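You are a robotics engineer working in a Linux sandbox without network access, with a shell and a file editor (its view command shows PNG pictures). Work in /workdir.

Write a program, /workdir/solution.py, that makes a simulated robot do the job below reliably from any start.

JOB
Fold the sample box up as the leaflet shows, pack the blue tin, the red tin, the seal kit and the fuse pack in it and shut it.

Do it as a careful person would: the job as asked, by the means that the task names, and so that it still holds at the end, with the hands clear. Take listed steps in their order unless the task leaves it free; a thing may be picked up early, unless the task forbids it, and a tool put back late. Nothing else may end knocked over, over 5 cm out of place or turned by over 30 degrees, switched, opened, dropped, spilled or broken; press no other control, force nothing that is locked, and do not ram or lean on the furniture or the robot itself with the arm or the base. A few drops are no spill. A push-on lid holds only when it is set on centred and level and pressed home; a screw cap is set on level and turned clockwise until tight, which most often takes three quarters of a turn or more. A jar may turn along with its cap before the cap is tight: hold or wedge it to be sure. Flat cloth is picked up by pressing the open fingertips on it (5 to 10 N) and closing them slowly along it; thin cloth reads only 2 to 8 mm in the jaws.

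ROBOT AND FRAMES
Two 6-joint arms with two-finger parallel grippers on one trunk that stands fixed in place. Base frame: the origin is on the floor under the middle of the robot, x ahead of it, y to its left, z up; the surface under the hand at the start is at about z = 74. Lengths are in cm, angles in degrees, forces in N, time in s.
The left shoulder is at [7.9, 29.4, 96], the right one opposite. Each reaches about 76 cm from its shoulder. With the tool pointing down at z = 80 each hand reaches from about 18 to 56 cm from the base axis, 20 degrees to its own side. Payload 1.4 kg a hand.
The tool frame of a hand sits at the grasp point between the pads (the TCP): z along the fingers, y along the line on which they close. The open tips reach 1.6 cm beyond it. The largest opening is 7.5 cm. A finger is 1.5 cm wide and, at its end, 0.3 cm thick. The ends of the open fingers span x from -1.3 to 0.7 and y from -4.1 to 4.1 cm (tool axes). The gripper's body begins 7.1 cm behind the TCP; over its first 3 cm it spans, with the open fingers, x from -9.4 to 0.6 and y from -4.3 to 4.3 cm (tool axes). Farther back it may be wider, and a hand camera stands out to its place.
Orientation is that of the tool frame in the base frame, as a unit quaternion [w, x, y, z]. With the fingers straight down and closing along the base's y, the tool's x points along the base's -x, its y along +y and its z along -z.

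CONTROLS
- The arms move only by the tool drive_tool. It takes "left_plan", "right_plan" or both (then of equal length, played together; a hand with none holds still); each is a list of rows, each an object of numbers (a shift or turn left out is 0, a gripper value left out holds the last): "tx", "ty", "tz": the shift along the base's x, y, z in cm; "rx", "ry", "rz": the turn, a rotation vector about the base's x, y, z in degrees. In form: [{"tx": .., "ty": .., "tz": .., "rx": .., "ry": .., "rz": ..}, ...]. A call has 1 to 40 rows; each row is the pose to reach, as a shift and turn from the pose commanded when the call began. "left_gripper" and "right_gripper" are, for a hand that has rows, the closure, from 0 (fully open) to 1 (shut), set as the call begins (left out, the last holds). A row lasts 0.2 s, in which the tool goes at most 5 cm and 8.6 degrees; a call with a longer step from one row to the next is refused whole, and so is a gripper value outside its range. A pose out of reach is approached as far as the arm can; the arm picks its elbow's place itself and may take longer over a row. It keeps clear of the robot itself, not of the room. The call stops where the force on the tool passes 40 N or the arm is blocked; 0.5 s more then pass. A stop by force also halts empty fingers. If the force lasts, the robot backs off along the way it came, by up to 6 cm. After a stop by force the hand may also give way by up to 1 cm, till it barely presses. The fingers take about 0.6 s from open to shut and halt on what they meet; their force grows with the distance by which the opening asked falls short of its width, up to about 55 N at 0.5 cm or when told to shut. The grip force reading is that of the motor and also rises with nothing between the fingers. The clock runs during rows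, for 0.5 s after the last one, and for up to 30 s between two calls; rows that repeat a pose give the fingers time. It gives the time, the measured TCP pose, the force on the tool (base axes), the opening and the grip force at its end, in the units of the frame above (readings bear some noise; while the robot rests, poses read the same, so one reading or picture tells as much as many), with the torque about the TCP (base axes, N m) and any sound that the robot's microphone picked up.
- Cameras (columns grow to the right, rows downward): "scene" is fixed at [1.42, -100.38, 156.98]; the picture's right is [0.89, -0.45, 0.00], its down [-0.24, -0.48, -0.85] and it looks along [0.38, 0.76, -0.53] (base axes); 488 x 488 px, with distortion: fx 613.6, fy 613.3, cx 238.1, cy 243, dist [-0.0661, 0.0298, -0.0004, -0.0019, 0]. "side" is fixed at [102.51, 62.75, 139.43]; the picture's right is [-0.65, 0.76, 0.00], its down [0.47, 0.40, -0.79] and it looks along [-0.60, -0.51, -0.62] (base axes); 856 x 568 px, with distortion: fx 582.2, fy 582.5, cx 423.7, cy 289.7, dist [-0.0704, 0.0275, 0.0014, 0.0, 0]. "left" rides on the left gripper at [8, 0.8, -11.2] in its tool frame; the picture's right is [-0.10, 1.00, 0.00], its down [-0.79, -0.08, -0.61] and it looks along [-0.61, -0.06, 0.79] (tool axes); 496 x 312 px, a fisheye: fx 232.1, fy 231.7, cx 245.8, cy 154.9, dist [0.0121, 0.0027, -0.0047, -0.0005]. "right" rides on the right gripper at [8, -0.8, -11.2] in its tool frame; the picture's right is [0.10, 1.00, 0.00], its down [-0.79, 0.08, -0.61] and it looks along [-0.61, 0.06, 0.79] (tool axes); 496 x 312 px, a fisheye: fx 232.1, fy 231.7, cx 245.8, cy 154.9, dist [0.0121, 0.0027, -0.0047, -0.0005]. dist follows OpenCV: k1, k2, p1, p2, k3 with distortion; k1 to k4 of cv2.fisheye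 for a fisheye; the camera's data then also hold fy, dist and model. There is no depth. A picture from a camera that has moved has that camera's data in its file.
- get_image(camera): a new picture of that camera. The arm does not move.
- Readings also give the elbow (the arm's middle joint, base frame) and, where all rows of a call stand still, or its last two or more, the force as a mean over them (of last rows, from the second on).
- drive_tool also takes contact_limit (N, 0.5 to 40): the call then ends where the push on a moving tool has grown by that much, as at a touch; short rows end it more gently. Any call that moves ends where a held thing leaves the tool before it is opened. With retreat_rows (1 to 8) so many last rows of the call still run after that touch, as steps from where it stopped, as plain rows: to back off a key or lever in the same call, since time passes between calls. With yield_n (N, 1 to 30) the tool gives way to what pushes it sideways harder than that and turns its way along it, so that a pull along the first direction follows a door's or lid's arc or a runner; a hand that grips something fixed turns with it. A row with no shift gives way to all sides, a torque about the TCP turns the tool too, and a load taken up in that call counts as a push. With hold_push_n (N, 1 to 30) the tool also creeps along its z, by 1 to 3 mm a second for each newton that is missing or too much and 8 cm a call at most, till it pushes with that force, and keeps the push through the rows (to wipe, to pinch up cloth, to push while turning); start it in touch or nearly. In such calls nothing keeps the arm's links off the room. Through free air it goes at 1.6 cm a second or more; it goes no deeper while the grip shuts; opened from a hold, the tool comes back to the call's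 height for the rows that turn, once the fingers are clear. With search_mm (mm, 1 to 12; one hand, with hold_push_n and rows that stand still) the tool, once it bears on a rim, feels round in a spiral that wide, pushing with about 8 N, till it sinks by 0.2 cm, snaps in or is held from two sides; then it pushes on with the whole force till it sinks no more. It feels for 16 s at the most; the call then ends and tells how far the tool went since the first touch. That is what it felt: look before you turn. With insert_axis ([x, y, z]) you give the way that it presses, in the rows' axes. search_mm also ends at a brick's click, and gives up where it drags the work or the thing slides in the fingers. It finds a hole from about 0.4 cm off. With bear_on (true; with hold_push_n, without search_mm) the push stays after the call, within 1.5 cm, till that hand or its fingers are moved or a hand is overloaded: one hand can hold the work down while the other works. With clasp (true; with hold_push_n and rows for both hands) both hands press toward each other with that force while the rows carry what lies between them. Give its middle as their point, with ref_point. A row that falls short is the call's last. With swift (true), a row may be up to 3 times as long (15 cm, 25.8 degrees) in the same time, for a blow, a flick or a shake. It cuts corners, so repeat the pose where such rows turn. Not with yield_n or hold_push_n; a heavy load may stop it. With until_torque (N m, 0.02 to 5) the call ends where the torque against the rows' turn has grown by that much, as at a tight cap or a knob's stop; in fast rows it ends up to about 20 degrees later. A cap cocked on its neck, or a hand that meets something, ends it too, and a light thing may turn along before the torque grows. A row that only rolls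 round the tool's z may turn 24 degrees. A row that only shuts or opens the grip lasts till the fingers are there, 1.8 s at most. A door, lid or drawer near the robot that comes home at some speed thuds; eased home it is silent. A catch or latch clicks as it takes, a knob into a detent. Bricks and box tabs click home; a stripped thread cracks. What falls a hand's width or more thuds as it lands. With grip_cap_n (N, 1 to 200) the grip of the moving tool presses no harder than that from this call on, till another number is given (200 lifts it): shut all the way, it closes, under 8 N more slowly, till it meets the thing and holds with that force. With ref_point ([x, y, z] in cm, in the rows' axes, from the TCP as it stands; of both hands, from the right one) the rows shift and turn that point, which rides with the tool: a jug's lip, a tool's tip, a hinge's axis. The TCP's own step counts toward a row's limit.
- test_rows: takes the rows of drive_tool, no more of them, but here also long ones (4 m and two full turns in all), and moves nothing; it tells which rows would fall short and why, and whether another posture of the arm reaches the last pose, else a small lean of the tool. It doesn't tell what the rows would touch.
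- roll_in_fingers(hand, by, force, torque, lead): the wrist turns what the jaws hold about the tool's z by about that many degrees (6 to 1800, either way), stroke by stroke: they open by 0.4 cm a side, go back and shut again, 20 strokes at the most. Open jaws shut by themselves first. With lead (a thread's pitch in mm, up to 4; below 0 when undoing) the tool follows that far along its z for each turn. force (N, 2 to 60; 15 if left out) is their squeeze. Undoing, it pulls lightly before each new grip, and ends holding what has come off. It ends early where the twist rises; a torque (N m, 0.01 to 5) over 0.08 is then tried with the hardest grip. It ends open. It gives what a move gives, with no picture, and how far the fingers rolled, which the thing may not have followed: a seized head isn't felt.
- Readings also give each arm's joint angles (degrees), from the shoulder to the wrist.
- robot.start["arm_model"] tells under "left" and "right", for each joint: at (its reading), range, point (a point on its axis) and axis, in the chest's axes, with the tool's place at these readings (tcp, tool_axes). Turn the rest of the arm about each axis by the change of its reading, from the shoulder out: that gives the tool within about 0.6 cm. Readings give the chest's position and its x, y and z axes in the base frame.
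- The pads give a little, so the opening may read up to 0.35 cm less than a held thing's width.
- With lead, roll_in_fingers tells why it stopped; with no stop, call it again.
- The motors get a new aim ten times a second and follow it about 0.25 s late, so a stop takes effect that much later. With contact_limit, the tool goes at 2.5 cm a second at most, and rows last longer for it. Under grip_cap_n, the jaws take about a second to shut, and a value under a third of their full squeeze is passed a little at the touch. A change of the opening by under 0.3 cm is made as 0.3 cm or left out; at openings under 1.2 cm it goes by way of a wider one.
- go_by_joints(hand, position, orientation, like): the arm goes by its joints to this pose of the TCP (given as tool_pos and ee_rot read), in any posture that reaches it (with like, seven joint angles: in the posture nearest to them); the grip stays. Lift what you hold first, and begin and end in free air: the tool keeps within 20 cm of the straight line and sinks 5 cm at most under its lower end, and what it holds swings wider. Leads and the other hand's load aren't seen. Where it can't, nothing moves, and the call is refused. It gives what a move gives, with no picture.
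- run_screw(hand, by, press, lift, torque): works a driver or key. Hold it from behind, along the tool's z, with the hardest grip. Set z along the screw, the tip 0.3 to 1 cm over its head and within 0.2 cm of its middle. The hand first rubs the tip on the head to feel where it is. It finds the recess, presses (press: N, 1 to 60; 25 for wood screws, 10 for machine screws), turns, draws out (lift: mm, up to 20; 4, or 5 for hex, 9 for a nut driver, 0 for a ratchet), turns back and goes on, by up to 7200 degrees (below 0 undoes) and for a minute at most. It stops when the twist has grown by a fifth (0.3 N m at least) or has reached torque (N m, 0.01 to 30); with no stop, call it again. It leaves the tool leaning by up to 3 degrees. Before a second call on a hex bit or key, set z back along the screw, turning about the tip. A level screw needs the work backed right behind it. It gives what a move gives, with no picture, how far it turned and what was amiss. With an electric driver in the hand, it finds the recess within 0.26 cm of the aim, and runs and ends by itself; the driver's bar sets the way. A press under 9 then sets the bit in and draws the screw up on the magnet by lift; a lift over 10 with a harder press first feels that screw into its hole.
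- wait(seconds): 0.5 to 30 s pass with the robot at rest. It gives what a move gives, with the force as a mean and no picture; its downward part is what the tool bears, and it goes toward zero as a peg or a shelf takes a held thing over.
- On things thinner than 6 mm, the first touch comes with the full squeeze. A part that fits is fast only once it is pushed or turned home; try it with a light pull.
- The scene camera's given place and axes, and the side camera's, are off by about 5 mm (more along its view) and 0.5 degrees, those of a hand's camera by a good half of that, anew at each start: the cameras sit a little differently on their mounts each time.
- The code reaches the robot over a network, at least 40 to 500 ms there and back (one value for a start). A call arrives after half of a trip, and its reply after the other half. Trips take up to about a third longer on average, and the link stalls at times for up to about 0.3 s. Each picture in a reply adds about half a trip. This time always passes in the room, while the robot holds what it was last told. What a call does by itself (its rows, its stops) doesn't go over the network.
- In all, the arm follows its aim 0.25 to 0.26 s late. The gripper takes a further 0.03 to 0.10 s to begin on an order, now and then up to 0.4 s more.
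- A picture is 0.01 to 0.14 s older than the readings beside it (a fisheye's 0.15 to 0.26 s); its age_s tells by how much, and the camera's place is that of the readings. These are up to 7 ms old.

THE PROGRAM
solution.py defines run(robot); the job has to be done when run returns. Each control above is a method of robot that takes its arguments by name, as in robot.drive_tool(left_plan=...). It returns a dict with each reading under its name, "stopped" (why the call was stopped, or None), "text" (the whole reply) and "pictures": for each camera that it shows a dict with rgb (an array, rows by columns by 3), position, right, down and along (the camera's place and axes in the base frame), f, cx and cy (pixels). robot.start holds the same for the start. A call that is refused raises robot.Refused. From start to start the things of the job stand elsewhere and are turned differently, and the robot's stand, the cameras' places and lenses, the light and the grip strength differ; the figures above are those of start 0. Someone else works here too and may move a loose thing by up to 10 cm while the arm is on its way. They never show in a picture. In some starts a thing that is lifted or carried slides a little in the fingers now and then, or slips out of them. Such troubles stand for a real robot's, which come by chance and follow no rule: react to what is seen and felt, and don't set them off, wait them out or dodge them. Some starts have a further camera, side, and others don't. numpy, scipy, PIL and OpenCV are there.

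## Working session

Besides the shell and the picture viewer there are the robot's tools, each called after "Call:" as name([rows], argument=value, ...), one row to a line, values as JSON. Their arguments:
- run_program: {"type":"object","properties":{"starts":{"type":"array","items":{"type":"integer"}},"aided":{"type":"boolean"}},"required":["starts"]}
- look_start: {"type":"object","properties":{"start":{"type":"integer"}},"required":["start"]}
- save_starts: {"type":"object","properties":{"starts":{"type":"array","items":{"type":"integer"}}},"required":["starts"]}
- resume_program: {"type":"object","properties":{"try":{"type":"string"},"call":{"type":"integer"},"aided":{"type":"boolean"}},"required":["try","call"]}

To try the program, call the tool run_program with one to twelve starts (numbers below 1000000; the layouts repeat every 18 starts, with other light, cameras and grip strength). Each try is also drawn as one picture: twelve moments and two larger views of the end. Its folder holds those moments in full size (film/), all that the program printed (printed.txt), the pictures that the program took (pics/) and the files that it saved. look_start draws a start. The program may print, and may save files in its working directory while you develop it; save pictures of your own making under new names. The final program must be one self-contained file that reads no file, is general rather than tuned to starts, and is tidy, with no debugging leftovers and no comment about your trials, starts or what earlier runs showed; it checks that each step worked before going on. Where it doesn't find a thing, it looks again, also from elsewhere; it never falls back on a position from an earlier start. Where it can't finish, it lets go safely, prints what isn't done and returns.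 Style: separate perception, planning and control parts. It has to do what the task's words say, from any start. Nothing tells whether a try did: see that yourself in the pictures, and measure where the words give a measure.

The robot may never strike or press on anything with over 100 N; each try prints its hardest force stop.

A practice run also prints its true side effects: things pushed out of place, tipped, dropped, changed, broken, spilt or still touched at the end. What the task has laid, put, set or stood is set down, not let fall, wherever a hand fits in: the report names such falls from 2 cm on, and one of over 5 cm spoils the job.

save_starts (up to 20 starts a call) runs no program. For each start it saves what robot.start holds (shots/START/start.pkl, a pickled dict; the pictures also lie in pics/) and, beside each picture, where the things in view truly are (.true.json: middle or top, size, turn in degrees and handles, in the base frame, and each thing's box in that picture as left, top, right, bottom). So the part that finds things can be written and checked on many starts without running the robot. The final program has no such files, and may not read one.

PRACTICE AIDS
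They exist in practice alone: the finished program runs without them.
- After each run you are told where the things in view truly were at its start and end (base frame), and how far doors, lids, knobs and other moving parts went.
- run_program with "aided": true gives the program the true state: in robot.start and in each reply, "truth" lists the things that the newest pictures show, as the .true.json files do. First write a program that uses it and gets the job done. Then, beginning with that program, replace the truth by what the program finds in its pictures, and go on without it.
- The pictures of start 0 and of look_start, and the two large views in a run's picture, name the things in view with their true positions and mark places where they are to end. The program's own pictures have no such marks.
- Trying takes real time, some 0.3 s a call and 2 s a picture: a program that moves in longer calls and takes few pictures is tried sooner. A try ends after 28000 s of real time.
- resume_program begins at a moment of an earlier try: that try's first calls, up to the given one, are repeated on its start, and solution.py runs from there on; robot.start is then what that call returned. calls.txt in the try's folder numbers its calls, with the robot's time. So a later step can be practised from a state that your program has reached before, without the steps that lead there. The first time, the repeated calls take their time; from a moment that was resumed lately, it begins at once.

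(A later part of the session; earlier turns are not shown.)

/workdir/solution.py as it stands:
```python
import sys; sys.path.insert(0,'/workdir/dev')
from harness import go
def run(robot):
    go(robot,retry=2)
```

Call:
run_program(starts=[0,4,8,12], aided=true)

```text
start 0: the program ran to its end; ended at 862 s after 556 calls; force stops 2, the hardest at 41 N; side effects: none; picture: runs/099_start0/film.png
truly, at the start (base frame, cm): sample box middle [46.0, 0.4, 74.1], turned 6.0 degrees; blue tin middle [54.4, -24.9, 74.9], turned -44.0 degrees; sample box inside top [46.0, 0.5, 74.3], turned 6.0 degrees; red tin middle [54.4, -38.9, 74.9], turned 2.0 degrees; seal kit middle [34.7, 40.5, 74.9], turned 44.0 degrees; fuse pack middle [63.2, 46.7, 74.9], turned -28.0 degrees; sample box left front ear middle [35.1, -12.5, 74.1], turned to -0.0 degrees (shut 90.0, open 0.0); sample box left lid wing middle [32.7, 22.2, 74.1], turned to 0.0 degrees (shut 90.0, open 0.0); sample box left side middle [34.0, -0.8, 74.1], turned to 0.0 degrees (shut 90.0, open 0.0); sample box left back ear middle [32.8, 10.7, 74.1], turned to 0.0 degrees (shut 90.0, open 0.0); sample box lid middle [43.8, 23.0, 74.1], turned to 0.0 degrees (shut 90.0, open 0.0); sample box back wall middle [44.9, 11.9, 74.1], turned to -0.0 degrees (shut 90.0, open 0.0); sample box front wall middle [47.2, -11.2, 74.1], turned to -0.0 degrees (shut 90.0, open 0.0); sample box wall top middle [47.4, -14.0, 74.1], turned to -0.0 degrees (shut 90.0, open 0.0); sample box lid flap middle [42.7, 33.6, 74.1], turned to 0.0 degrees (shut 90.0, open 0.0); sample box inner wall middle [47.7, -16.7, 74.1], turned to 0.0 degrees (shut 90.0, open 0.0)
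truly, at the end (base frame, cm): sample box middle [34.1, -4.3, 74.2], turned -3.0 degrees; blue tin middle [52.6, -29.0, 74.9], turned -49.0 degrees; sample box inside top [34.1, -4.1, 74.3], turned -3.0 degrees; red tin middle [54.4, -38.9, 74.9], turned 2.0 degrees; seal kit middle [34.2, 44.3, 74.9], turned 50.0 degrees; fuse pack middle [63.2, 46.7, 74.9], turned -28.0 degrees; sample box lid flap middle [35.8, 29.0, 74.2], turned to 0.0 degrees (shut 90.0, open 0.0); sample box wall top middle [33.5, -16.3, 78.5], turned to 39.9 degrees (shut 90.0, open 0.0); sample box inner wall middle [33.6, -14.0, 79.4], turned to 71.0 degrees (shut 90.0, open 0.0); sample box front wall middle [33.6, -14.9, 76.1], turned to 53.7 degrees (shut 90.0, open 0.0); sample box left lid wing middle [24.2, 19.3, 74.2], turned to 0.1 degrees (shut 90.0, open 0.0); sample box lid middle [35.3, 18.4, 74.1], turned to 0.0 degrees (shut 90.0, open 0.0); sample box left front ear middle [26.7, -13.1, 76.9], turned to 83.4 degrees (shut 90.0, open 0.0); sample box right front ear middle [40.7, -13.8, 76.9], turned to 82.8 degrees (shut 90.0, open 0.0); sample box right lid wing middle [46.4, 18.1, 74.2], turned to 0.1 degrees (shut 90.0, open 0.0); sample box back wall middle [34.7, 7.3, 74.1], turned to -0.0 degrees (shut 90.0, open 0.0)
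truly, parts that move: sample box left front ear turns from 90 (shut) to 0 (open) degrees: -0 at the start, -17 to 160.7 on the way, 83.4 at the end; sample box left lid wing turns from 90 (shut) to 0 (open) degrees: 0 at the start, 0 to 0.1 on the way, 0.1 at the end; sample box left side turns from 90 (shut) to 0 (open) degrees: 0 at the start, 0 to 142.3 on the way, 84.4 at the end; sample box left back ear turns from 90 (shut) to 0 (open) degrees: 0 at the start, -17 to 159.8 on the way, 82.5 at the end; sample box lid turns from 90 (shut) to 0 (open) degrees: 0 at the start, -0.2 to 2.1 on the way, 0 at the end; sample box back wall turns from 90 (shut) to 0 (open) degrees: -0 at the start, -2.6 to 0.2 on the way, -0 at the end; sample box front wall turns from 90 (shut) to 0 (open) degrees: -0 at the start, -1.4 to 94 on the way, 53.7 at the end; sample box wall top turns from 90 (shut) to 0 (open) degrees: -0 at the start, -0.1 to 69.9 on the way, 39.9 at the end
lock the tabs: the tabs do not click home
lock the tabs: a move was cut short (stopped in row 15 (right hand): the force on the tool passed its limit at 41 N (the readings are from after the stop); the commanded pose is now the measured one)
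FAIL lock the tabs

start 4: the program ran to its end; ended at 896 s after 600 calls; force stops 2, the hardest at 40 N; side effects: none; picture: runs/099_start4/film.png
truly, at the start (base frame, cm): sample box middle [40.9, 2.1, 74.1], turned 169.0 degrees; blue tin middle [56.0, -26.7, 74.9], turned 159.0 degrees; sample box inside top [40.8, 2.0, 74.3], turned 169.0 degrees; red tin middle [28.3, -38.5, 74.9], turned 125.0 degrees; seal kit middle [50.0, 26.9, 74.9], turned 166.0 degrees; fuse pack middle [29.4, 35.8, 74.9], turned 44.0 degrees; sample box right lid wing middle [25.5, -18.3, 74.1], turned to 0.0 degrees (shut 90.0, open 0.0); sample box lid middle [36.5, -20.2, 74.1], turned to 0.0 degrees (shut 90.0, open 0.0); sample box right front ear middle [31.2, 16.0, 74.1], turned to -0.0 degrees (shut 90.0, open 0.0); sample box right back ear middle [26.8, -6.9, 74.1], turned to 0.0 degrees (shut 90.0, open 0.0); sample box back wall middle [38.6, -9.3, 74.1], turned to -0.0 degrees (shut 90.0, open 0.0); sample box right side middle [29.0, 4.5, 74.1], turned to 0.0 degrees (shut 90.0, open 0.0); sample box lid flap middle [34.4, -30.6, 74.1], turned to 0.0 degrees (shut 90.0, open 0.0); sample box front wall middle [43.1, 13.6, 74.1], turned to -0.0 degrees (shut 90.0, open 0.0); sample box wall top middle [43.6, 16.3, 74.1], turned to -0.0 degrees (shut 90.0, open 0.0); sample box inner wall middle [44.2, 19.0, 74.1], turned to 0.0 degrees (shut 90.0, open 0.0)
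truly, at the end (base frame, cm): sample box middle [36.1, -0.4, 74.2], turned -172.0 degrees; blue tin middle [51.6, -37.6, 74.9], turned 147.0 degrees; sample box inside top [36.2, -0.6, 74.3], turned -172.0 degrees; red tin middle [28.3, -38.5, 74.9], turned 125.0 degrees; seal kit middle [50.0, 26.9, 74.9], turned 166.0 degrees; fuse pack middle [29.4, 35.8, 74.9], turned 44.0 degrees; sample box lid flap middle [41.0, -33.5, 74.2], turned to 0.1 degrees (shut 90.0, open 0.0); sample box right lid wing middle [28.5, -24.9, 74.2], turned to 0.1 degrees (shut 90.0, open 0.0); sample box lid middle [39.4, -22.9, 74.1], turned to -0.0 degrees (shut 90.0, open 0.0); sample box inner wall middle [34.3, 12.3, 79.0], turned to 66.3 degrees (shut 90.0, open 0.0); sample box wall top middle [34.2, 13.2, 76.6], turned to 24.9 degrees (shut 90.0, open 0.0); sample box right back ear middle [30.5, -10.5, 76.7], turned to 82.3 degrees (shut 90.0, open 0.0); sample box left lid wing middle [50.5, -21.6, 74.2], turned to 0.1 degrees (shut 90.0, open 0.0); sample box front wall middle [34.5, 10.8, 75.2], turned to 26.1 degrees (shut 90.0, open 0.0); sample box back wall middle [37.8, -11.9, 74.1], turned to -0.0 degrees (shut 90.0, open 0.0); sample box left front ear middle [41.9, 9.7, 77.0], turned to 81.8 degrees (shut 90.0, open 0.0)
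truly, parts that move: sample box right lid wing turns from 90 (shut) to 0 (open) degrees: 0 at the start, 0 to 0.1 on the way, 0.1 at the end; sample box lid turns from 90 (shut) to 0 (open) degrees: 0 at the start, -0.1 to 2.8 on the way, -0 at the end; sample box right front ear turns from 90 (shut) to 0 (open) degrees: -0 at the start, -27.9 to 160.4 on the way, 82.9 at the end; sample box right back ear turns from 90 (shut) to 0 (open) degrees: 0 at the start, -27.9 to 159.7 on the way, 82.3 at the end; sample box back wall turns from 90 (shut) to 0 (open) degrees: -0 at the start, -3.6 to 0.6 on the way, -0 at the end; sample box right side turns from 90 (shut) to 0 (open) degrees: 0 at the start, 0 to 146.4 on the way, 87.2 at the end; sample box lid flap turns from 90 (shut) to 0 (open) degrees: 0 at the start, 0 to 0.1 on the way, 0.1 at the end; sample box front wall turns from 90 (shut) to 0 (open) degrees: -0 at the start, -2.6 to 96 on the way, 26.1 at the end
make room: a move was cut short (stopped in row 3 (right hand): the held thing left the tool; the commanded pose is now the measured one)
lock the tabs: a move was cut short (stopped in row 15 (left hand): the force on the tool passed its limit at 40 N (the readings are from after the stop); the commanded pose is now the measured one)
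lock the tabs: a move was cut short (stopped in row 14 (left hand): the force on the tool passed its limit at 40 N (the readings are from after the stop); the commanded pose is now the measured one)
FAIL lock the tabs

start 8: the program ran to its end; ended at 1551 s after 795 calls; force stops 0; side effects: none; picture: runs/099_start8/film.png
truly, at the start (base frame, cm): sample box middle [36.0, -8.8, 74.1], turned -2.0 degrees; blue tin middle [41.6, -39.4, 74.9], turned -21.0 degrees; sample box inside top [36.0, -8.6, 74.3], turned -2.0 degrees; red tin middle [25.1, -39.5, 74.9], turned -125.0 degrees; seal kit middle [55.2, 25.8, 74.9], turned -145.0 degrees; fuse pack middle [23.4, 33.8, 74.9], turned 161.0 degrees; sample box wall top middle [35.6, -23.2, 74.1], turned to -0.0 degrees (shut 90.0, open 0.0); sample box front wall middle [35.7, -20.4, 74.1], turned to -0.0 degrees (shut 90.0, open 0.0); sample box inner wall middle [35.5, -26.0, 74.1], turned to 0.0 degrees (shut 90.0, open 0.0); sample box left front ear middle [23.6, -20.2, 74.1], turned to -0.0 degrees (shut 90.0, open 0.0); sample box right front ear middle [47.8, -20.9, 74.1], turned to -0.0 degrees (shut 90.0, open 0.0); sample box left side middle [23.9, -8.4, 74.1], turned to 0.0 degrees (shut 90.0, open 0.0); sample box right side middle [48.1, -9.2, 74.1], turned to 0.0 degrees (shut 90.0, open 0.0); sample box lid flap middle [37.1, 24.5, 74.1], turned to 0.0 degrees (shut 90.0, open 0.0); sample box back wall middle [36.4, 2.8, 74.1], turned to -0.0 degrees (shut 90.0, open 0.0); sample box left back ear middle [24.3, 3.1, 74.1], turned to 0.0 degrees (shut 90.0, open 0.0)
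truly, at the end (base frame, cm): sample box middle [38.2, -4.8, 74.1], turned 4.0 degrees; blue tin middle [42.7, -8.4, 75.2], turned -168.0 degrees; sample box inside top [38.1, -4.6, 74.3], turned 4.0 degrees; red tin middle [34.2, -8.8, 75.2], turned 28.0 degrees; seal kit middle [42.5, -0.1, 75.2], turned 94.0 degrees; fuse pack middle [33.7, -0.4, 75.2], turned 94.0 degrees; sample box wall top middle [38.7, -13.6, 79.1], turned to 75.4 degrees (shut 90.0, open 0.0); sample box front wall middle [38.8, -13.9, 76.6], turned to 89.6 degrees (shut 90.0, open 0.0); sample box inner wall middle [38.7, -13.2, 76.8], turned to 103.5 degrees (shut 90.0, open 0.0); sample box lid flap middle [38.7, -12.8, 76.4], turned to 85.1 degrees (shut 90.0, open 0.0); sample box left side middle [28.5, -5.4, 76.6], turned to 89.7 degrees (shut 90.0, open 0.0); sample box left lid wing middle [28.9, -4.9, 76.8], turned to 87.9 degrees (shut 90.0, open 0.0); sample box lid middle [38.1, -4.1, 78.7], turned to 94.6 degrees (shut 90.0, open 0.0); sample box back wall middle [37.5, 4.5, 76.6], turned to 87.5 degrees (shut 90.0, open 0.0); sample box left back ear middle [30.7, 3.6, 76.6], turned to 89.4 degrees (shut 90.0, open 0.0); sample box right back ear middle [44.5, 4.5, 76.6], turned to 89.4 degrees (shut 90.0, open 0.0)
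truly, parts that move: sample box wall top turns from 90 (shut) to 0 (open) degrees: -0 at the start, -0.1 to 88.6 on the way, 75.4 at the end; sample box front wall turns from 90 (shut) to 0 (open) degrees: -0 at the start, -3.5 to 94.4 on the way, 89.6 at the end; sample box inner wall turns from 90 (shut) to 0 (open) degrees: 0 at the start, 0 to 110.3 on the way, 103.5 at the end; sample box left front ear turns from 90 (shut) to 0 (open) degrees: -0 at the start, -17.1 to 160.7 on the way, 89.6 at the end; sample box right front ear turns from 90 (shut) to 0 (open) degrees: -0 at the start, -25.4 to 155.2 on the way, 89.6 at the end; sample box left side turns from 90 (shut) to 0 (open) degrees: 0 at the start, 0 to 142.2 on the way, 89.7 at the end; sample box right side turns from 90 (shut) to 0 (open) degrees: 0 at the start, 0 to 145.3 on the way, 89.7 at the end; sample box lid flap turns from 90 (shut) to 0 (open) degrees: 0 at the start, -23.4 to 99.6 on the way, 85.1 at the end
raise the lid: the back wall does not stay up
pack the fuse pack: the left hand finds no free way

start 12: the program ran to its end; ended at 499 s after 321 calls; force stops 9, the hardest at 46 N; side effects: none; picture: runs/099_start12/film.png
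truly, at the start (base frame, cm): sample box middle [45.6, -13.4, 74.1], turned 23.0 degrees; blue tin middle [73.0, -28.5, 74.9], turned 109.0 degrees; sample box inside top [45.5, -13.3, 74.3], turned 23.0 degrees; red tin middle [39.8, -39.3, 74.9], turned -60.0 degrees; seal kit middle [51.8, 20.1, 74.9], turned -116.0 degrees; fuse pack middle [53.0, 39.2, 74.9], turned 139.0 degrees; sample box left side middle [34.4, -18.2, 74.1], turned to 0.0 degrees (shut 90.0, open 0.0); sample box left front ear middle [39.0, -29.0, 74.1], turned to -0.0 degrees (shut 90.0, open 0.0); sample box left back ear middle [30.0, -7.5, 74.1], turned to 0.0 degrees (shut 90.0, open 0.0); sample box front wall middle [50.1, -24.2, 74.1], turned to -0.0 degrees (shut 90.0, open 0.0); sample box wall top middle [51.2, -26.7, 74.1], turned to -0.0 degrees (shut 90.0, open 0.0); sample box back wall middle [41.1, -2.7, 74.1], turned to -0.0 degrees (shut 90.0, open 0.0); sample box inner wall middle [52.3, -29.3, 74.1], turned to 0.0 degrees (shut 90.0, open 0.0); sample box left lid wing middle [26.4, 3.5, 74.1], turned to 0.0 degrees (shut 90.0, open 0.0); sample box right side middle [56.8, -8.7, 74.1], turned to 0.0 degrees (shut 90.0, open 0.0); sample box right front ear middle [61.3, -19.6, 74.1], turned to -0.0 degrees (shut 90.0, open 0.0)
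truly, at the end (base frame, cm): sample box middle [50.2, 0.1, 74.2], turned 8.0 degrees; blue tin middle [73.0, -28.5, 74.9], turned 109.0 degrees; sample box inside top [50.2, 0.2, 74.3], turned 8.0 degrees; red tin middle [39.8, -39.3, 74.9], turned -60.0 degrees; seal kit middle [41.3, 44.7, 74.9], turned -82.0 degrees; fuse pack middle [53.0, 39.2, 74.9], turned 139.0 degrees; sample box lid flap middle [45.8, 33.1, 74.2], turned to 0.0 degrees (shut 90.0, open 0.0); sample box left lid wing middle [36.1, 21.4, 74.2], turned to 0.1 degrees (shut 90.0, open 0.0); sample box lid middle [47.2, 22.6, 74.1], turned to -0.0 degrees (shut 90.0, open 0.0); sample box left front ear middle [41.7, -12.9, 76.5], turned to -0.7 degrees (shut 90.0, open 0.0); sample box left back ear middle [38.6, 10.2, 76.5], turned to -0.5 degrees (shut 90.0, open 0.0); sample box inner wall middle [52.5, -16.9, 74.2], turned to -0.0 degrees (shut 90.0, open 0.0); sample box wall top middle [52.2, -14.2, 74.2], turned to -0.0 degrees (shut 90.0, open 0.0); sample box right lid wing middle [58.2, 24.4, 74.2], turned to 0.1 degrees (shut 90.0, open 0.0); sample box back wall middle [48.7, 11.6, 74.1], turned to -0.0 degrees (shut 90.0, open 0.0); sample box front wall middle [51.8, -11.5, 74.2], turned to 0.0 degrees (shut 90.0, open 0.0)
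truly, parts that move: sample box left side turns from 90 (shut) to 0 (open) degrees: 0 at the start, 0 to 136 on the way, 78.7 at the end; sample box left front ear turns from 90 (shut) to 0 (open) degrees: -0 at the start, -4.3 to -0 on the way, -0.7 at the end; sample box left back ear turns from 90 (shut) to 0 (open) degrees: 0 at the start, -4.4 to 0.1 on the way, -0.5 at the end; sample box front wall turns from 90 (shut) to 0 (open) degrees: -0 at the start, -0 to 0.3 on the way, 0 at the end; sample box wall top turns from 90 (shut) to 0 (open) degrees: -0 at the start, -0 to -0 on the way, -0 at the end; sample box back wall turns from 90 (shut) to 0 (open) degrees: -0 at the start, -0 to -0 on the way, -0 at the end; sample box inner wall turns from 90 (shut) to 0 (open) degrees: 0 at the start, 0 to 0 on the way, -0 at the end; sample box left lid wing turns from 90 (shut) to 0 (open) degrees: 0 at the start, 0 to 0.1 on the way, 0.1 at the end
raise the near side: a move was cut short (stopped in row 1 (right hand): the force on the tool passed its limit at 42 N (the readings are from after the stop); the commanded pose is now the measured one)
raise the near side: a move was cut short (stopped in row 3 (right hand): the force on the tool passed its limit at 40 N (the readings are from after the stop); the commanded pose is now the measured one)
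FAIL raise the near side
```

```bash
cd /workdir; cat > dev/f.sh <<'EOF'
# f.sh RUN from to max
sed -n "/${2:-.}/,/${3:-zzzz}/p" /workdir/runs/$1/log.txt | sed -E 's/; the commanded[^)]*//; s/stopped in row [0-9]+ //; s/ v3 s0\.[6-9][0-9]//; s/ r[0-9] / /; s/ \([0-9]+s cpu[0-9]+\)//; s/the force on the tool passed its limit at/FORCE/; s/\(the readings[^)]*\)?//; s/a move was cut short//; s/ L[0-9]+ / /; s/the held thing left the tool/LEFT/; s/front (-?[0-9])/f\1/g; s/top (-?[0-9])/t\1/g; s/inner (-?[0-9])/i\1/g' | cut -c1-${5:-125} | head -${4:-40}
EOF
sh dev/f.sh 099_start12 "ck3" zzz 34; for s in 0 4; do echo "## $s"; sh dev/f.sh 099_start$s "== ck7" zzz 16; done
```

```text
== ck3 n76 t111 make room (45.6,-13.4,23) 
 look 81 v1 s0.86 e(1.0,0.3,1) at(45.6,-13.4,23)
 look 107 e(0.8,0.4,2) at(42.7,-3.6,4) ns -1/0
 115 r [-12 -5.6 1.7] d[-0.5 -0.5 0.1] F[5 1 -23] g5.48 ns 13
 look 121 e(0.8,0.3,2) at(42.7,-3.6,4) ns 11/13
 129 r [-11.7 -5.8 2.3] d[-1.1 -0.8 0.4] F[9 1 -24] g5.00 ns 66
 look 135 e(0.6,0.3,2) at(42.7,-3.6,4) ns 30/36
 142 r [-9.9 -5.8 1.8] d[-0.8 -0.7 0.3] F[7 1 -23] g3.52 ns 109
 look 148 e(0.7,0.5,2) at(42.7,-3.6,4) ns 62/62
 TEXT 154 240.4 ['(right hand): FORCE 46 N 
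 anchor 155 right 1.0s [0.1 0.2 0.2] 
 157 r [-8.1 -5.6 1.5] d[1.5 0.3 0 ] F[-1 -1 -25] g3.68 ns 123
 look 163 e(0.7,0.6,1) at(44.5,-3.0,4) ns 70/70
 TEXT 171 264.5 ['(right hand): FORCE 40 N 
 anchor 172 right 0.9s [0.1 0.4 0.3] 
 174 r [-10 -5.8 1.3] d[0.2 0 0.1] F[0 -1 -25] g3.40 ns 105
 look 198 e(0.7,0.4,2) at(42.8,-3.2,3) ns 73/74 nfe 1/-0 nbe -1/-0
 TEXT 205 320.8 ['(right hand): FORCE 40 N 
 anchor 206 right 0.9s [-0.1 0.2 0.1] 
 208 r [-7.1 -5.8 1.5] d[1 0.3 0 ] F[10 2 -27] g3.96 ns 130
 look 214 e(0.7,0.5,1) at(44.4,-2.4,3) ns 74/74 nfe -4/-1 nbe -3/-1
 TEXT 222 346.2 ['(right hand): FORCE 40 N 
 anchor 223 right 1.0s [-0.1 0.1 0.2] 
 225 r [-7.5 -5.8 1.3] d[1.5 0.5 -0.1] F[16 4 -26] g3.72 ns 127
 TEXT 226 354.2 ['(right hand): FORCE 42 N 
 anchor 227 right 0.9s [-0.1 0.1 0.2] 
PRINT 227 raise the near side:  ((right hand): FORCE 42 N ) (49.3,-0.3,6) ns 81
 right r [-9.3 -5.2 2.2] d[-0.1 0.1 0.2] F[-5 -1 1] g6.10 x 49
 left l [-5.9 19.3 12.7] d[0.1 0.2 -0.3] F[1 0 0] g0.00 x 49
 look 237 e(0.7,0.8,1) at(49.5,-0.3,6) ns 69/76 nfe 3/-0 nbe 0/-0
 look 267 e(0.7,0.4,2) at(42.1,-3.4,2) ns 75/75
 TEXT 273 428.9 ['(right hand): FORCE 42 N 
 anchor 274 right 1.7s [-0 0.1 0.2] 
 276 r [-7.7 -5.8 1.8] d[0.3 -0 0.1] F[19 5 -26] g4.40 ns 121
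## 0
== ck7 n388 t549 fold the back ears in (34.3,-3.0,-3) fs 84 ffe 81 fbe 80 ns 84 nfe 83 nbe 83
 look 396 e(0.3,0.3,1) at(34.3,-3.0,-3) f1/-0 t-1/0 i-0/0
 404 r [-3.2 -16.1 2 ] d[-0.2 -0.7 0.4] F[0 7 -25] g5.83 fs 84 ns 84 t21 i15
 look 410 e(0.3,0.4,1) at(34.2,-3.2,-3) f2/0 t1/6 i4/2
 418 r [-3.3 -15.9 1.9] d[-0.3 -0.5 0.4] F[2 5 -26] g5.93 fs 84 ns 84 t27 i18
 look 424 e(0.2,0.3,1) at(34.1,-3.6,-3) f1/0 t4/10 i9/4
 look 438 e(0.2,0.3,1) at(34.1,-3.6,-3) f49/51 t3/13 i21/7
== ck8 n438 t627 raise the front wall (34.1,-3.6,-3) f51 t13 i7 fs 80 ffe 82 fbe 80 ns 82 nfe 83 nbe 83
== ck9 n458 t655 roll the front wall over (34.1,-3.6,-3) f91 t57 i122 fs 88 ffe 90 fbe 80 ns 88 nfe 90 nbe 83
PRINT 514 lock the tabs: the tabs do not click home (34.1,-4.3,-3) f54 t39 i71 fs 84 ffe 83 fbe 80 ns 84 nfe 83 nbe 82
 right r [-1.9 -8.7 7.7] d[-0.1 -0.3 -0.3] F[0 1 0] g2.16 x 34
 left l [-0.6 5.2 8 ] d[-0.2 0.2 -0.5] F[-3 3 2] g0.00 x 34
 look 524 v2 s0.62 e(0.5,0.6,0) at(34.1,-4.3,-3)
 look 529 v3 s0.51 e(0.6,2.0,0) at(34.1,-4.3,-3)
 look 535 e(0.4,1.6,0) at(34.1,-4.3,-3)
 TEXT 541 843.7 ['(right hand): FORCE 41 N 
## 4
== ck7 n438 t646 fold the back ears in (35.5,3.6,-173) f-1 i1 fs 82 ffe 82 fbe 82 ns 87 nfe 83 nbe 83
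 look 446 e(0.1,0.1,-0) at(35.5,3.6,-173) f3/-1 t-4/0 i-3/1
 454 l [-3.1 -15.4 1.8] d[-0.3 -0.4 0.3] F[1 5 -26] g5.11 fs 82 ns 87 i1
 look 460 e(-0.0,0.2,-0) at(35.4,3.9,-173) f3/0 t-4/0 i0/1
 468 l [-3 -15.5 1.8] d[-0.4 -0.3 0.3] F[2 6 -26] g5.28 fs 82 ns 87 i1
 look 474 e(0.0,0.1,-0) at(35.4,4.2,-173) f3/0 t-6/0 i1/1
 482 l [-3.1 -15.6 1.8] d[-0.3 -0.3 0.3] F[1 6 -25] g5.33 fs 82 ns 87
 look 488 e(0.0,0.2,-0) at(35.4,4.4,-173) f3/0 t-7/0 i4/0
 496 l [-3.1 -15.7 1.8] d[-0.4 -0.2 0.2] F[0 5 -26] g5.59 fs 82 ns 87
 look 502 e(0.1,0.2,-0) at(35.4,4.5,-173) f3/0 t-9/0 i5/0
 510 l [-3 -16.2 2 ] d[-0.3 -1.2 0.4] F[0 7 -25] g5.54 fs 82 ns 87 t15 i22
 look 526 e(-0.1,-0.1,-0) at(35.2,4.8,-173) f46/51 t2/4 i19/10
== ck8 n526 t790 raise the front wall (35.2,4.8,-173) f51 t4 i10 fs 80 ffe 82 fbe 82 ns 84 nfe 83 nbe 82
== ck9 n546 t818 roll the front wall over (35.3,4.8,-173) f90 t26 i120 fs 86 ffe 91 fbe 82 ns 86 nfe 91 nbe 82
 TEXT 550 827.0 ['(left hand): FORCE 40 N 
 anchor 551 left 0.9s [-0.1 -0.1 0 ] 
```

```bash
cd /workdir; for s in 0 4 8; do echo "## $s"; sh dev/f.sh 099_start$s "== ck3" "== ck5" 90 | awk '/ look /{l=$0; sub(/.*\) /,"",l); sub(/ [fn]fe.*/,"",l); printf "| %s ", l; next} /TEXT|anchor|PRINT/{printf "!"; next} /==/{print ""; next} {match($0,/d\[[^ ]*/); d=substr($0,RSTART+2,RLENGTH-2); match($0,/g[0-9.]+ .*/); printf "d%s %s ", d, substr($0,RSTART,RLENGTH)}' | sed -E 's/(fs [0-9]+) ns [0-9]+/\1/g; s/[nf]s //g'; done; sh dev/f.sh 099_start8 "== ck7" zzz 70 | grep -v "^ look.*v[12] " | sed -E 's/ (fs|ffe|fbe|ns|nfe|nbe) (8[0-9]|90)//g' | cut -c1-110
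```

```text
## 0

| at(46.0,0.4,6) | 0/0 d-0.9 g5.65 37 | 14/17 d-1.3 g4.81 70 | 35/38 d-0.5 g1.85 137 | 78/78 !!d-0.4 g3.32 130 | 79/79 d-0.9 g3.17 142 | 84/84 
| -1/0 d0.6 g6.09 24 | 8/8 d0.9 g5.33 42 | 19/20 d0.7 g4.92 64 | 36/34 d0.2 g2.04 125 | 74/72 d0.1 g3.12 141 | 84/83 d0.4 g2.89 140 | 85/83 
## 4

| -0/0 d-0.4 g6.19 39 | 12/18 !!d-1.2 g4.51 32 | 27/30 d-1.9 g4.22 84 | 44/46 !!d-1.1 g2.14 127 | 73/73 d-0.8 g3.36 142 | at(43.1,3.4,176) | at(40.7,3.7,-180) | 83/83 d-1 g2.76 146 | 87/87 
| -0/0 d0.4 g6.24 24 | 8/9 d0.3 g5.71 54 | 29/28 d0.2 g4.75 86 | 51/48 d-0 g2.59 134 | 79/78 !!d0.2 g3.26 126 | 81/80 !!d0.5 g2.93 126 | 83/82 
## 8

| at(36.0,-8.8,-2) | -0/0 d-0.5 g4.98  | -0/0 d-1 g5.58 36 | 13/15 d-1.1 g4.46 28 | 25/28 d-1.5 g4.79 79 | 42/44 d-0.8 g2.15 136 | 79/79 d-0.9 g3.23 142 | 84/84 !d  d-1.2 g2.74 142 !| 85/85 
| -0/0 d0.6 g6.17 25 | 8/9 d0.9 g5.31 44 | 20/21 d0.6 g4.92 72 | 41/40 d0 g2.18 134 | 80/78 !!d0.3 g3.27 129 | 82/80 d0.2 g2.90 145 | 87/86 
== ck7 n412 t761 fold the back ears in (35.2,-3.5,-7)
 look 420 e(-0.3,0.2,1) at(35.2,-3.5,-7) f2/0 t-1/-0 i-1/0
 428 r [-2.9 -15.7 1.8] d[-0.4 -0.1 0.2] F[1 5 -25] g5.54
 look 434 e(-0.3,0.3,1) at(35.2,-3.6,-7) f2/0 t-3/0 i1/0
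 442 r [-2.9 -15.5 1.7] d[-0.3 -0.2 0.3] F[1 5 -26] g5.28
 look 448 e(-0.3,0.3,1) at(35.2,-3.8,-7) f2/0 t-5/0 i3/0
 456 r [-2.8 -16.2 2 ] d[-0.3 -0.9 0.4] F[1 7 -26] g5.87 t20 i16
 look 462 e(-0.3,0.3,1) at(35.1,-4.1,-7) f2/0 t-1/6 i8/3
 look 476 e(-0.3,0.3,1) at(35.1,-4.1,-7) f48/50 t5/8 i13/6
== ck8 n476 t884 raise the front wall (35.1,-4.1,-7) f50 t8 i6
== ck9 n496 t921 roll the front wall over (35.1,-4.2,-7) f90 t71 i109
 TEXT 515 977.3 ['heard: click, click']
== ck10 n519 t984 lock the tabs (35.1,-4.4,-7) f90 t79 i100
 look 540 e(-0.0,0.1,1) at(37.5,-8.6,7) back 2/0 lid 4/12
PRINT 540 raise the lid: the back wall does not stay up (37.5,-8.6,7) f90 t78 i103 lid 12 flap 7 nf
 right r [-1.4 -9 2.3] d[-0.2 -1.8 0.3] F[0 6 -13] g0.89 x 38
 look 549 e(-0.1,0.7,1) at(37.5,-8.6,7) back 2/0 lid 3/6
 look 568 e(0.0,0.3,0) at(37.6,-7.1,6) back 34/-0 lid 11/33
== ck11 n568 t1080 raise the lid (37.6,-7.1,6) f90 t77 i103 lid 33 flap 2
 look 578 e(0.1,0.3,1) at(41.2,-7.5,22) back 34/-0 fw -2/0
 583 l [7.2 21.6 13.5] d[-0.2 0.5 -0.4] F[-2 -3 -3] g0.20 lid 23 flap -18 fw 159
 look 593 e(-0.3,0.2,0) at(41.0,-7.7,21) back 28/-0 fw 93/92
== ck12 n593 t1130 bend the far wing (41.0,-7.7,21) f90 t76 i104 lid 10 flap -6 fw 92
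 look 603 e(-0.3,0.9,1) at(40.9,-7.3,22) back 30/30 nw 7/0
 608 l [-6 22.5 11.3] d[0.9 0.6 -0 ] F[2 -2 -4] g0.33 back 30 lid 14 flap -23 fw 92 nw 151
 look 618 e(-0.3,0.3,1) at(41.1,-7.3,22) back 29/28 nw 88/88
== ck13 n618 t1184 bend the near wing (41.1,-7.3,22) f90 t76 i104 back 28 lid 10 flap -10 fw 92 nfe
 look 626 e(0.2,-0.0,1) at(38.2,-4.8,4) back 26/28 flap 5/-10
 630 l [1.7 27.4 11.6] d[0.5 -0.3 -0.1] F[1 -1 2] g0.20 back 28 lid 12 flap 100 fw 92 nw 88
 look 637 e(-0.4,0.4,1) at(38.2,-4.8,4) back 25/28 flap 56/56
== ck14 n644 t1234 bend the flap (38.2,-4.8,4) f90 t75 i104 back 24 lid 11 flap 56 fw 92 nbe
 close True blue tin [41.5 -40.5] e[0.1 1.1] 0
 pick blue tin ('right', 60, 0, 5.38)
 set blue tin [42.9 -8.5] e[-0.1 0 ] 0
 close True blue tin [43 -8.8] e[-0.2 0.3] 0
== ck15 n664 t1277 pack the blue tin (38.2,-4.8,4) f90 t75 i104 back 24 lid 11 flap 56 fw 92
 close True red tin [25.1 -40.4] e[0 0.9] 0
 pick red tin ('right', 120, 0, 5.41)
 set red tin [34.4 -9 ] e[-0.1 0 ] 0
 close True red tin [34.5 -9 ] e[-0.2 0 ] 0
== ck16 n683 t1316 pack the red tin (38.2,-4.8,4) f90 t75 i104 back 24 lid 11 flap 56 fw 92 
 close True seal kit [52.3 38.1] e[-0.8 0.4] -0
 pick seal kit ('left', 230, 0, 4.52)
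 set seal kit [42.6 -0.8] e[0 0.5] 0
 close True seal kit [42.9 -0.7] e[-0.3 0.4] 2
== ck17 n704 t1358 pack the seal kit (38.2,-4.8,4) f90 t75 i104 back 24 lid 11 flap 56 fw 92
 pick fuse pack None
 close True fuse pack [24.2 34 ] e[-0.8 -0.2] 0
 pick fuse pack ('left', 250, 0, 6.11)
 set fuse pack [30 38] e[-0.5 -0.1] 0
 close True fuse pack [30.2 38.1] e[-0.7 -0.2] 0
 pick fuse pack ('left', 166, 0, 3.93)
PRINT 722 pack the fuse pack: the left hand finds no free way (38.2,-4.8,4) f90 t75 i104 back 24 lid 11 flap 5
 left l [-6 43.6 6 ] d[0 -0.1 -0.4] F[-4 -1 4] g3.93 x 38
 set fuse pack [30 38] e[-0.5 0 ] 2
 close True fuse pack [30.2 38.1] e[-0.7 -0.1] 2
 pick fuse pack ('left', 166, 0, 3.93)
 set fuse pack [33.9 -0.9] e[-0.2 0.3] 1
 close True fuse pack [34.2 -1.1] e[-0.5 0.5] -0
== ck18 n749 t1457 pack the fuse pack (38.2,-4.8,4) f90 t75 i104 back 24 lid 11 flap 56 fw 92 nfe 9
 look 754 e(0.1,0.4,1) at(38.2,-4.8,4) back 22/24 lid 14/11
 look 766 e(-0.2,0.3,1) at(38.2,-4.8,4) back 41/24 lid 32/32
== ck19 n766 t1489 crease the lid (38.2,-4.8,4) f90 t75 i104 back 24 lid 32 flap 56 fw 92 nb
 look 790 e(-0.1,0.5,1) at(38.2,-4.8,4) back 87/88 lid 104/95
== ck20 n794 t1551 shut the lid (38.2,-4.8,4) f90 t75 i104 back 88 lid 95 flap 85 fw 91 nbe 
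```

```bash
cd /workdir; wc -l src/*.py; ls; ls dev; cat dev/s.sh; cat dev/harness.py
```

```text
  238 src/1_model.py
  394 src/2_perception.py
  395 src/3_planning.py
  234 src/4_control.py
  742 src/5_steps.py
 2003 total
dev
job_src.py
log.txt
pics
runs
shots
solution.py
src
start0
view
__pycache__
c.sh
cal1.py
cal2.py
cal3.py
cal_all.pkl
cam.py
ctl.py
dry.py
ed.py
f.sh
geo.py
grip.py
harness.py
job_src.py
joints.txt
kfit.py
kin.py
l.sh
l2.sh
lid.py
lk.py
log.txt
model.py
mont.py
ov.py
rig.py
s.sh
scan1.py
steps.py
t.py
t1.py
t2.py
t3.py
tips.py
top.py
v.py
printf "import sys; sys.path.insert(0,'/workdir/dev')\nfrom harness import go\ndef run(robot):\n    go(robot,$1)\n" > /workdir/solution.py
import re,sys,glob,pickle,time,traceback,os,types
import numpy as np
job=types.ModuleType('job'); sys.modules['job']=job
SRC=''.join(open(p).read() for p in sorted(glob.glob('/workdir/src/*.py')))
open('job_src.py','w').write(SRC)
exec(compile(SRC,'job_src.py','exec'),job.__dict__)
from job import *
np.set_printoptions(precision=1,suppress=True,linewidth=200)
LOG=open('log.txt','a')
def log(*a): print(re.sub(r'\[ ','[',re.sub(r'\.(?=[ \]])','',re.sub(' +',' ',' '.join(map(str,a))))),file=LOG,flush=True)
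NAMES={'front':'front wall','top':'wall top','inner':'inner wall','back':'back wall','lid':'lid','flap':'lid flap'}
class Spy:
    def __init__(s,r,n=0): s.r=r; s.start=r.start; s.n=n; s.truth={}; s.t=0; s.take(r.start); s.n=n; s.pics=0
    def take(s,r):
        s.n+=1; s.t=r.get('t',s.t)
        for t in r.get('truth',[]): s.truth[t['name']]=dict(t,n=s.n)
        return r
    def __getattr__(s,k):
        if k=='Refused': return s.r.Refused
        def f(**a):
            t0=s.t
            try: r=s.take(getattr(s.r,k)(**a)); s.pics+=k=='get_image'
            except s.r.Refused as e: log('  REFUSED',s.n,k,str(e)[:200]); raise
            if k=='go_by_joints': log('  anchor',s.n,a['hand'],'%.1fs'%(s.t-t0),vec(*r[a['hand']+'_tool_pos'])-a['position'],r['stopped'] or '')
            if k in('drive_tool','wait'):
                extra=[l for l in r['text'].split('\n') if not l.startswith(('t:','left_','right_','chest','left joints','right joints','stops so'))]
                if extra: log('  TEXT',s.n,r['t'],[l.replace('hand out of reach, approached as far as the arm can','SHORT')[:170] for l in extra])
            if k=='test_rows' and('short' in r['text'] or VERB>2): log('  TEST',r['text'][:200].replace('\n',' '))
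            return r
        return f
    def crease(s,c,mirror=1):
        if c not in NAMES:
            side,rest=c.split(' ',1); n=('right ' if (side=='far')==(mirror>0) else 'left ')+rest.replace('wing','lid wing')
        else: n=NAMES[c]
        t=s.truth.get('sample box '+n); return None if t is None else t['now']
VERB=1; SPY=None; PLACE=None
def tbox(place):
    b=SPY.truth['sample box']; box=Box.flat(*b['centre'][:2],b['yaw'])
    for c in CREASES: box[c]=SPY.crease(c,box.mirror) or 0.
    if b['tilt']>1:
        box['tilt']=b['tilt']; d=np.array(b['centre'])-box.world(Z*.15); box['x']+=d[0]; box['y']+=d[1]
    return box
def short(c): return ''.join(w[0] for w in c.split()) if ' ' in c else c
def state(place,only=None):
    if not SPY.truth: return ''
    b=tbox(place); return f"({b['x']:.1f},{b['y']:.1f},{b['yaw']:.0f}"+(f",t{b['tilt']}" if b['tilt'] else '')+') '+' '.join(f'{short(c)} {b[c]:.0f}' for c in only or CREASES if abs(b.get(c,0))>.5)
def st(tag,arm=None,only=None):
    x=''
    if arm and SPY.truth:
        b=tbox(PLACE); F=-np.array(PLACE.rig.reply[arm.hand+'_ft_force'])@b.frame()[0]
        P=arm.pose(); x=f'{arm.hand[0]} {b.local(P.tip)} d{(P.tip-arm.way.tip)@b.frame()[0]} r{norm(turn_of(P.axes@arm.way.axes.T)):.0f} F{np.int32(np.round(F))} g{arm.gap:.2f}'
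    log('  ',tag,x,state(PLACE,only).split(') ',1)[-1] if only and arm else state(PLACE,only))
job.st=st; job.log=log
_look=Workplace.look
def look(self,*arms,**k):
    before=self.box; n0=SPY.n; t0=time.time(); views=[]; ov=self.view
    self.view=lambda *a,**kk:(views.append(ov(*a,**kk)),views[-1])[1]
    try: fit=_look(self,*arms,**k)
    finally: del self.view
    b=self.box; cr=k.get('creases') or ()
    if SPY.truth:
        t=tbox(self); e=(t.world(NONE)-b.world(NONE))@t.frame()[0]
        if cr or norm(e-getattr(self,'e0',0))>.35 or fit.support<.6 or VERB>1: log(f" look {SPY.n} v{len(views)} s{fit.support:.2f} e({e[0]:.1f},{e[1]:.1f},{wrap(t['yaw']-b['yaw']):.0f}) at({t['x']:.1f},{t['y']:.1f},{t['yaw']:.0f})",*[f'{short(c)} {b[c]:.0f}/{t[c]:.0f}' for c in cr])
        self.e0=e
    else:
        t=None
        if cr or fit.support<.6: log(f" look {SPY.n} v{len(views)} s{fit.support:.2f} at({b['x']:.1f},{b['y']:.1f},{b['yaw']:.0f})",*[f'{short(c)} {b[c]:.0f}' for c in cr])
    os.makedirs('looks',exist_ok=True)
    pickle.dump(dict(before=dict(before),after=dict(b),truth=t and dict(t),k=k,n=(n0,SPY.n),cams=[(v.position,v.axes,v.slack,v.raw) for v in views]),open(f'looks/{SPY.n}.pkl','wb'))
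    return fit
Workplace.look=look
_vi=View.__init__
def vi(s,p,slack): _vi(s,p,slack); s.raw={k:(cv2.imencode('.jpg',v[...,::-1],[1,95])[1] if k=='rgb' else v) for k,v in p.items()}
View.__init__=vi
Rig.__getstate__=lambda s:{k:v for k,v in s.__dict__.items() if k!='robot'}
def wrapf(name,after):
    f=getattr(job,name)
    def g(*a,**k):
        r=f(*a,**k); after(r,*a,**k); return r
    setattr(job,name,g)
wrapf('fit_arms',lambda r,*a:log(' calib',r[0][:,0],r[0][:,1].round(2).tolist(),'misfit %.2f'%r[2],[len(s) for s in a[1]]))
TRACE=()
ONLY={'sweep':['front','top','inner','far front ear','near front ear','far side'],'bite':['far side','near side','top','inner'],'roll_front':['front','top','inner','far front ear','near front ear','far side'],'raise_front':['front','top','inner'],'click_home':['front','top','inner'],'crease_over':['back','lid','flap','far wing','near wing']}
def traced(name):
    f=getattr(Rig,name)
    def g(s,*a,**k):
        try: return f(s,*a,**k)
        finally:
            fr=[x for i,x in enumerate(traceback.extract_stack()) if not i or x.filename=='job_src.py' and x.name not in('move','grip','play','both','settle')][-1]
            if SPY and SPY.truth and (fr.name in TRACE or name=='wait' and fr.name in('bite','crease_over')):
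                arm=list(a[0])[0] if name=='play' else s.last
                st(f'{SPY.n} L{fr.lineno}',arm,ONLY.get(fr.name) or ([c for c in CREASES if 'ear' in c.split() or 'side' in c] if 'ear' in fr.name else ['back','lid','flap']))
            if name=='play': s.last=list(a[0])[0]
    setattr(Rig,name,g)
traced('play'); traced('wait')
def thing_err(n,t):
    x=SPY.truth.get(n)
    return f'{n} {t.foot[:2]}'+(f" e{np.array(x['centre'][:2])-t.foot[:2]} {0 if t.kind.round else wrap(2*(x['yaw']-t['yaw']))/2:.0f}" if x else '')
wrapf('look_closely',lambda r,p,arm,n:log(' close',r,n in p.things and thing_err(n,p.things[n])))
wrapf('pick',lambda r,p,n,*a,**k:log(' pick',n,r and (r.arm.hand,round(r.heading),r.slant,r.arm.gap)))
wrapf('set_down',lambda r,p,a,foot,h:log(' set',*[thing_err(n,t) for n,t in p.things.items() if norm(t.foot-foot)<.1]))
def fix(place,u=.3,v=.4):
    t=tbox(place); p=t.world(vec(-u,-v,0)); place.box=place.box.but(x=p[0],y=p[1])
def go(robot,src=None,first=0,last=99,verb=1,retry=False,trace=(),pre=None):
    """src: try folder holding the checkpoint made after step first-1"""
    global SPY,VERB,PLACE,TRACE; VERB=verb; TRACE=trace
    if src:
        place,n,truth=pickle.load(open(f'/workdir/runs/{src}/ck{first}.pkl','rb')); SPY=Spy(robot,n); SPY.truth={**truth,**SPY.truth}; place.rig.robot=SPY
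        pickle.dump((place,n,truth),open(f'ck{first}.pkl','wb'))
    else: SPY=Spy(robot); place=Workplace(SPY)
    PLACE=place
    for a in place.arms:
        if not hasattr(a,'trim'): a.trim=NONE
        if not hasattr(a,'bracing'): a.bracing=bool(a is place.back and a.way.force.any())
    if pre: exec(pre,globals(),{'place':place})
    job.print=lambda *a:(log('PRINT',SPY.n,*a,state(place)),[st(x.hand,x,['x']) for x in place.arms if SPY.truth and x.way.position[2]<90],print(*a))
    for i,step in enumerate(job.STEPS):
        name,fn,args=step[:3]
        if not first<=i<=last: continue
        t0=time.time(); c0=time.process_time()
        try:
            if not retry: fn(place,*args)
            elif not job.attempt(place,step,retry): raise Trouble('gave up')
        except Exception as e:
            log('FAIL',i,name,'n',SPY.n,repr(e),state(place)); log(''.join(traceback.format_tb(e.__traceback__)[-3:])[-700:] if not isinstance(e,Trouble) else [f'{f.name}:{f.lineno}' for f in traceback.extract_tb(e.__traceback__)[1:]])
            for c in list(place.fixed)+['left','right']: SPY.get_image(camera=c)
            print('FAIL',name); return place
        pickle.dump((place,SPY.n,SPY.truth),open(f'ck{i+1}.pkl','wb'))
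        log(f'== ck{i+1} n{SPY.n} t{SPY.t:.0f} ({time.time()-t0:.0f}s cpu{time.process_time()-c0:.0f}) {name}',state(place))
        if name=='find the things': log('  ',[thing_err(n,t) for n,t in place.things.items()],'edge',place.edge)
    return place
```

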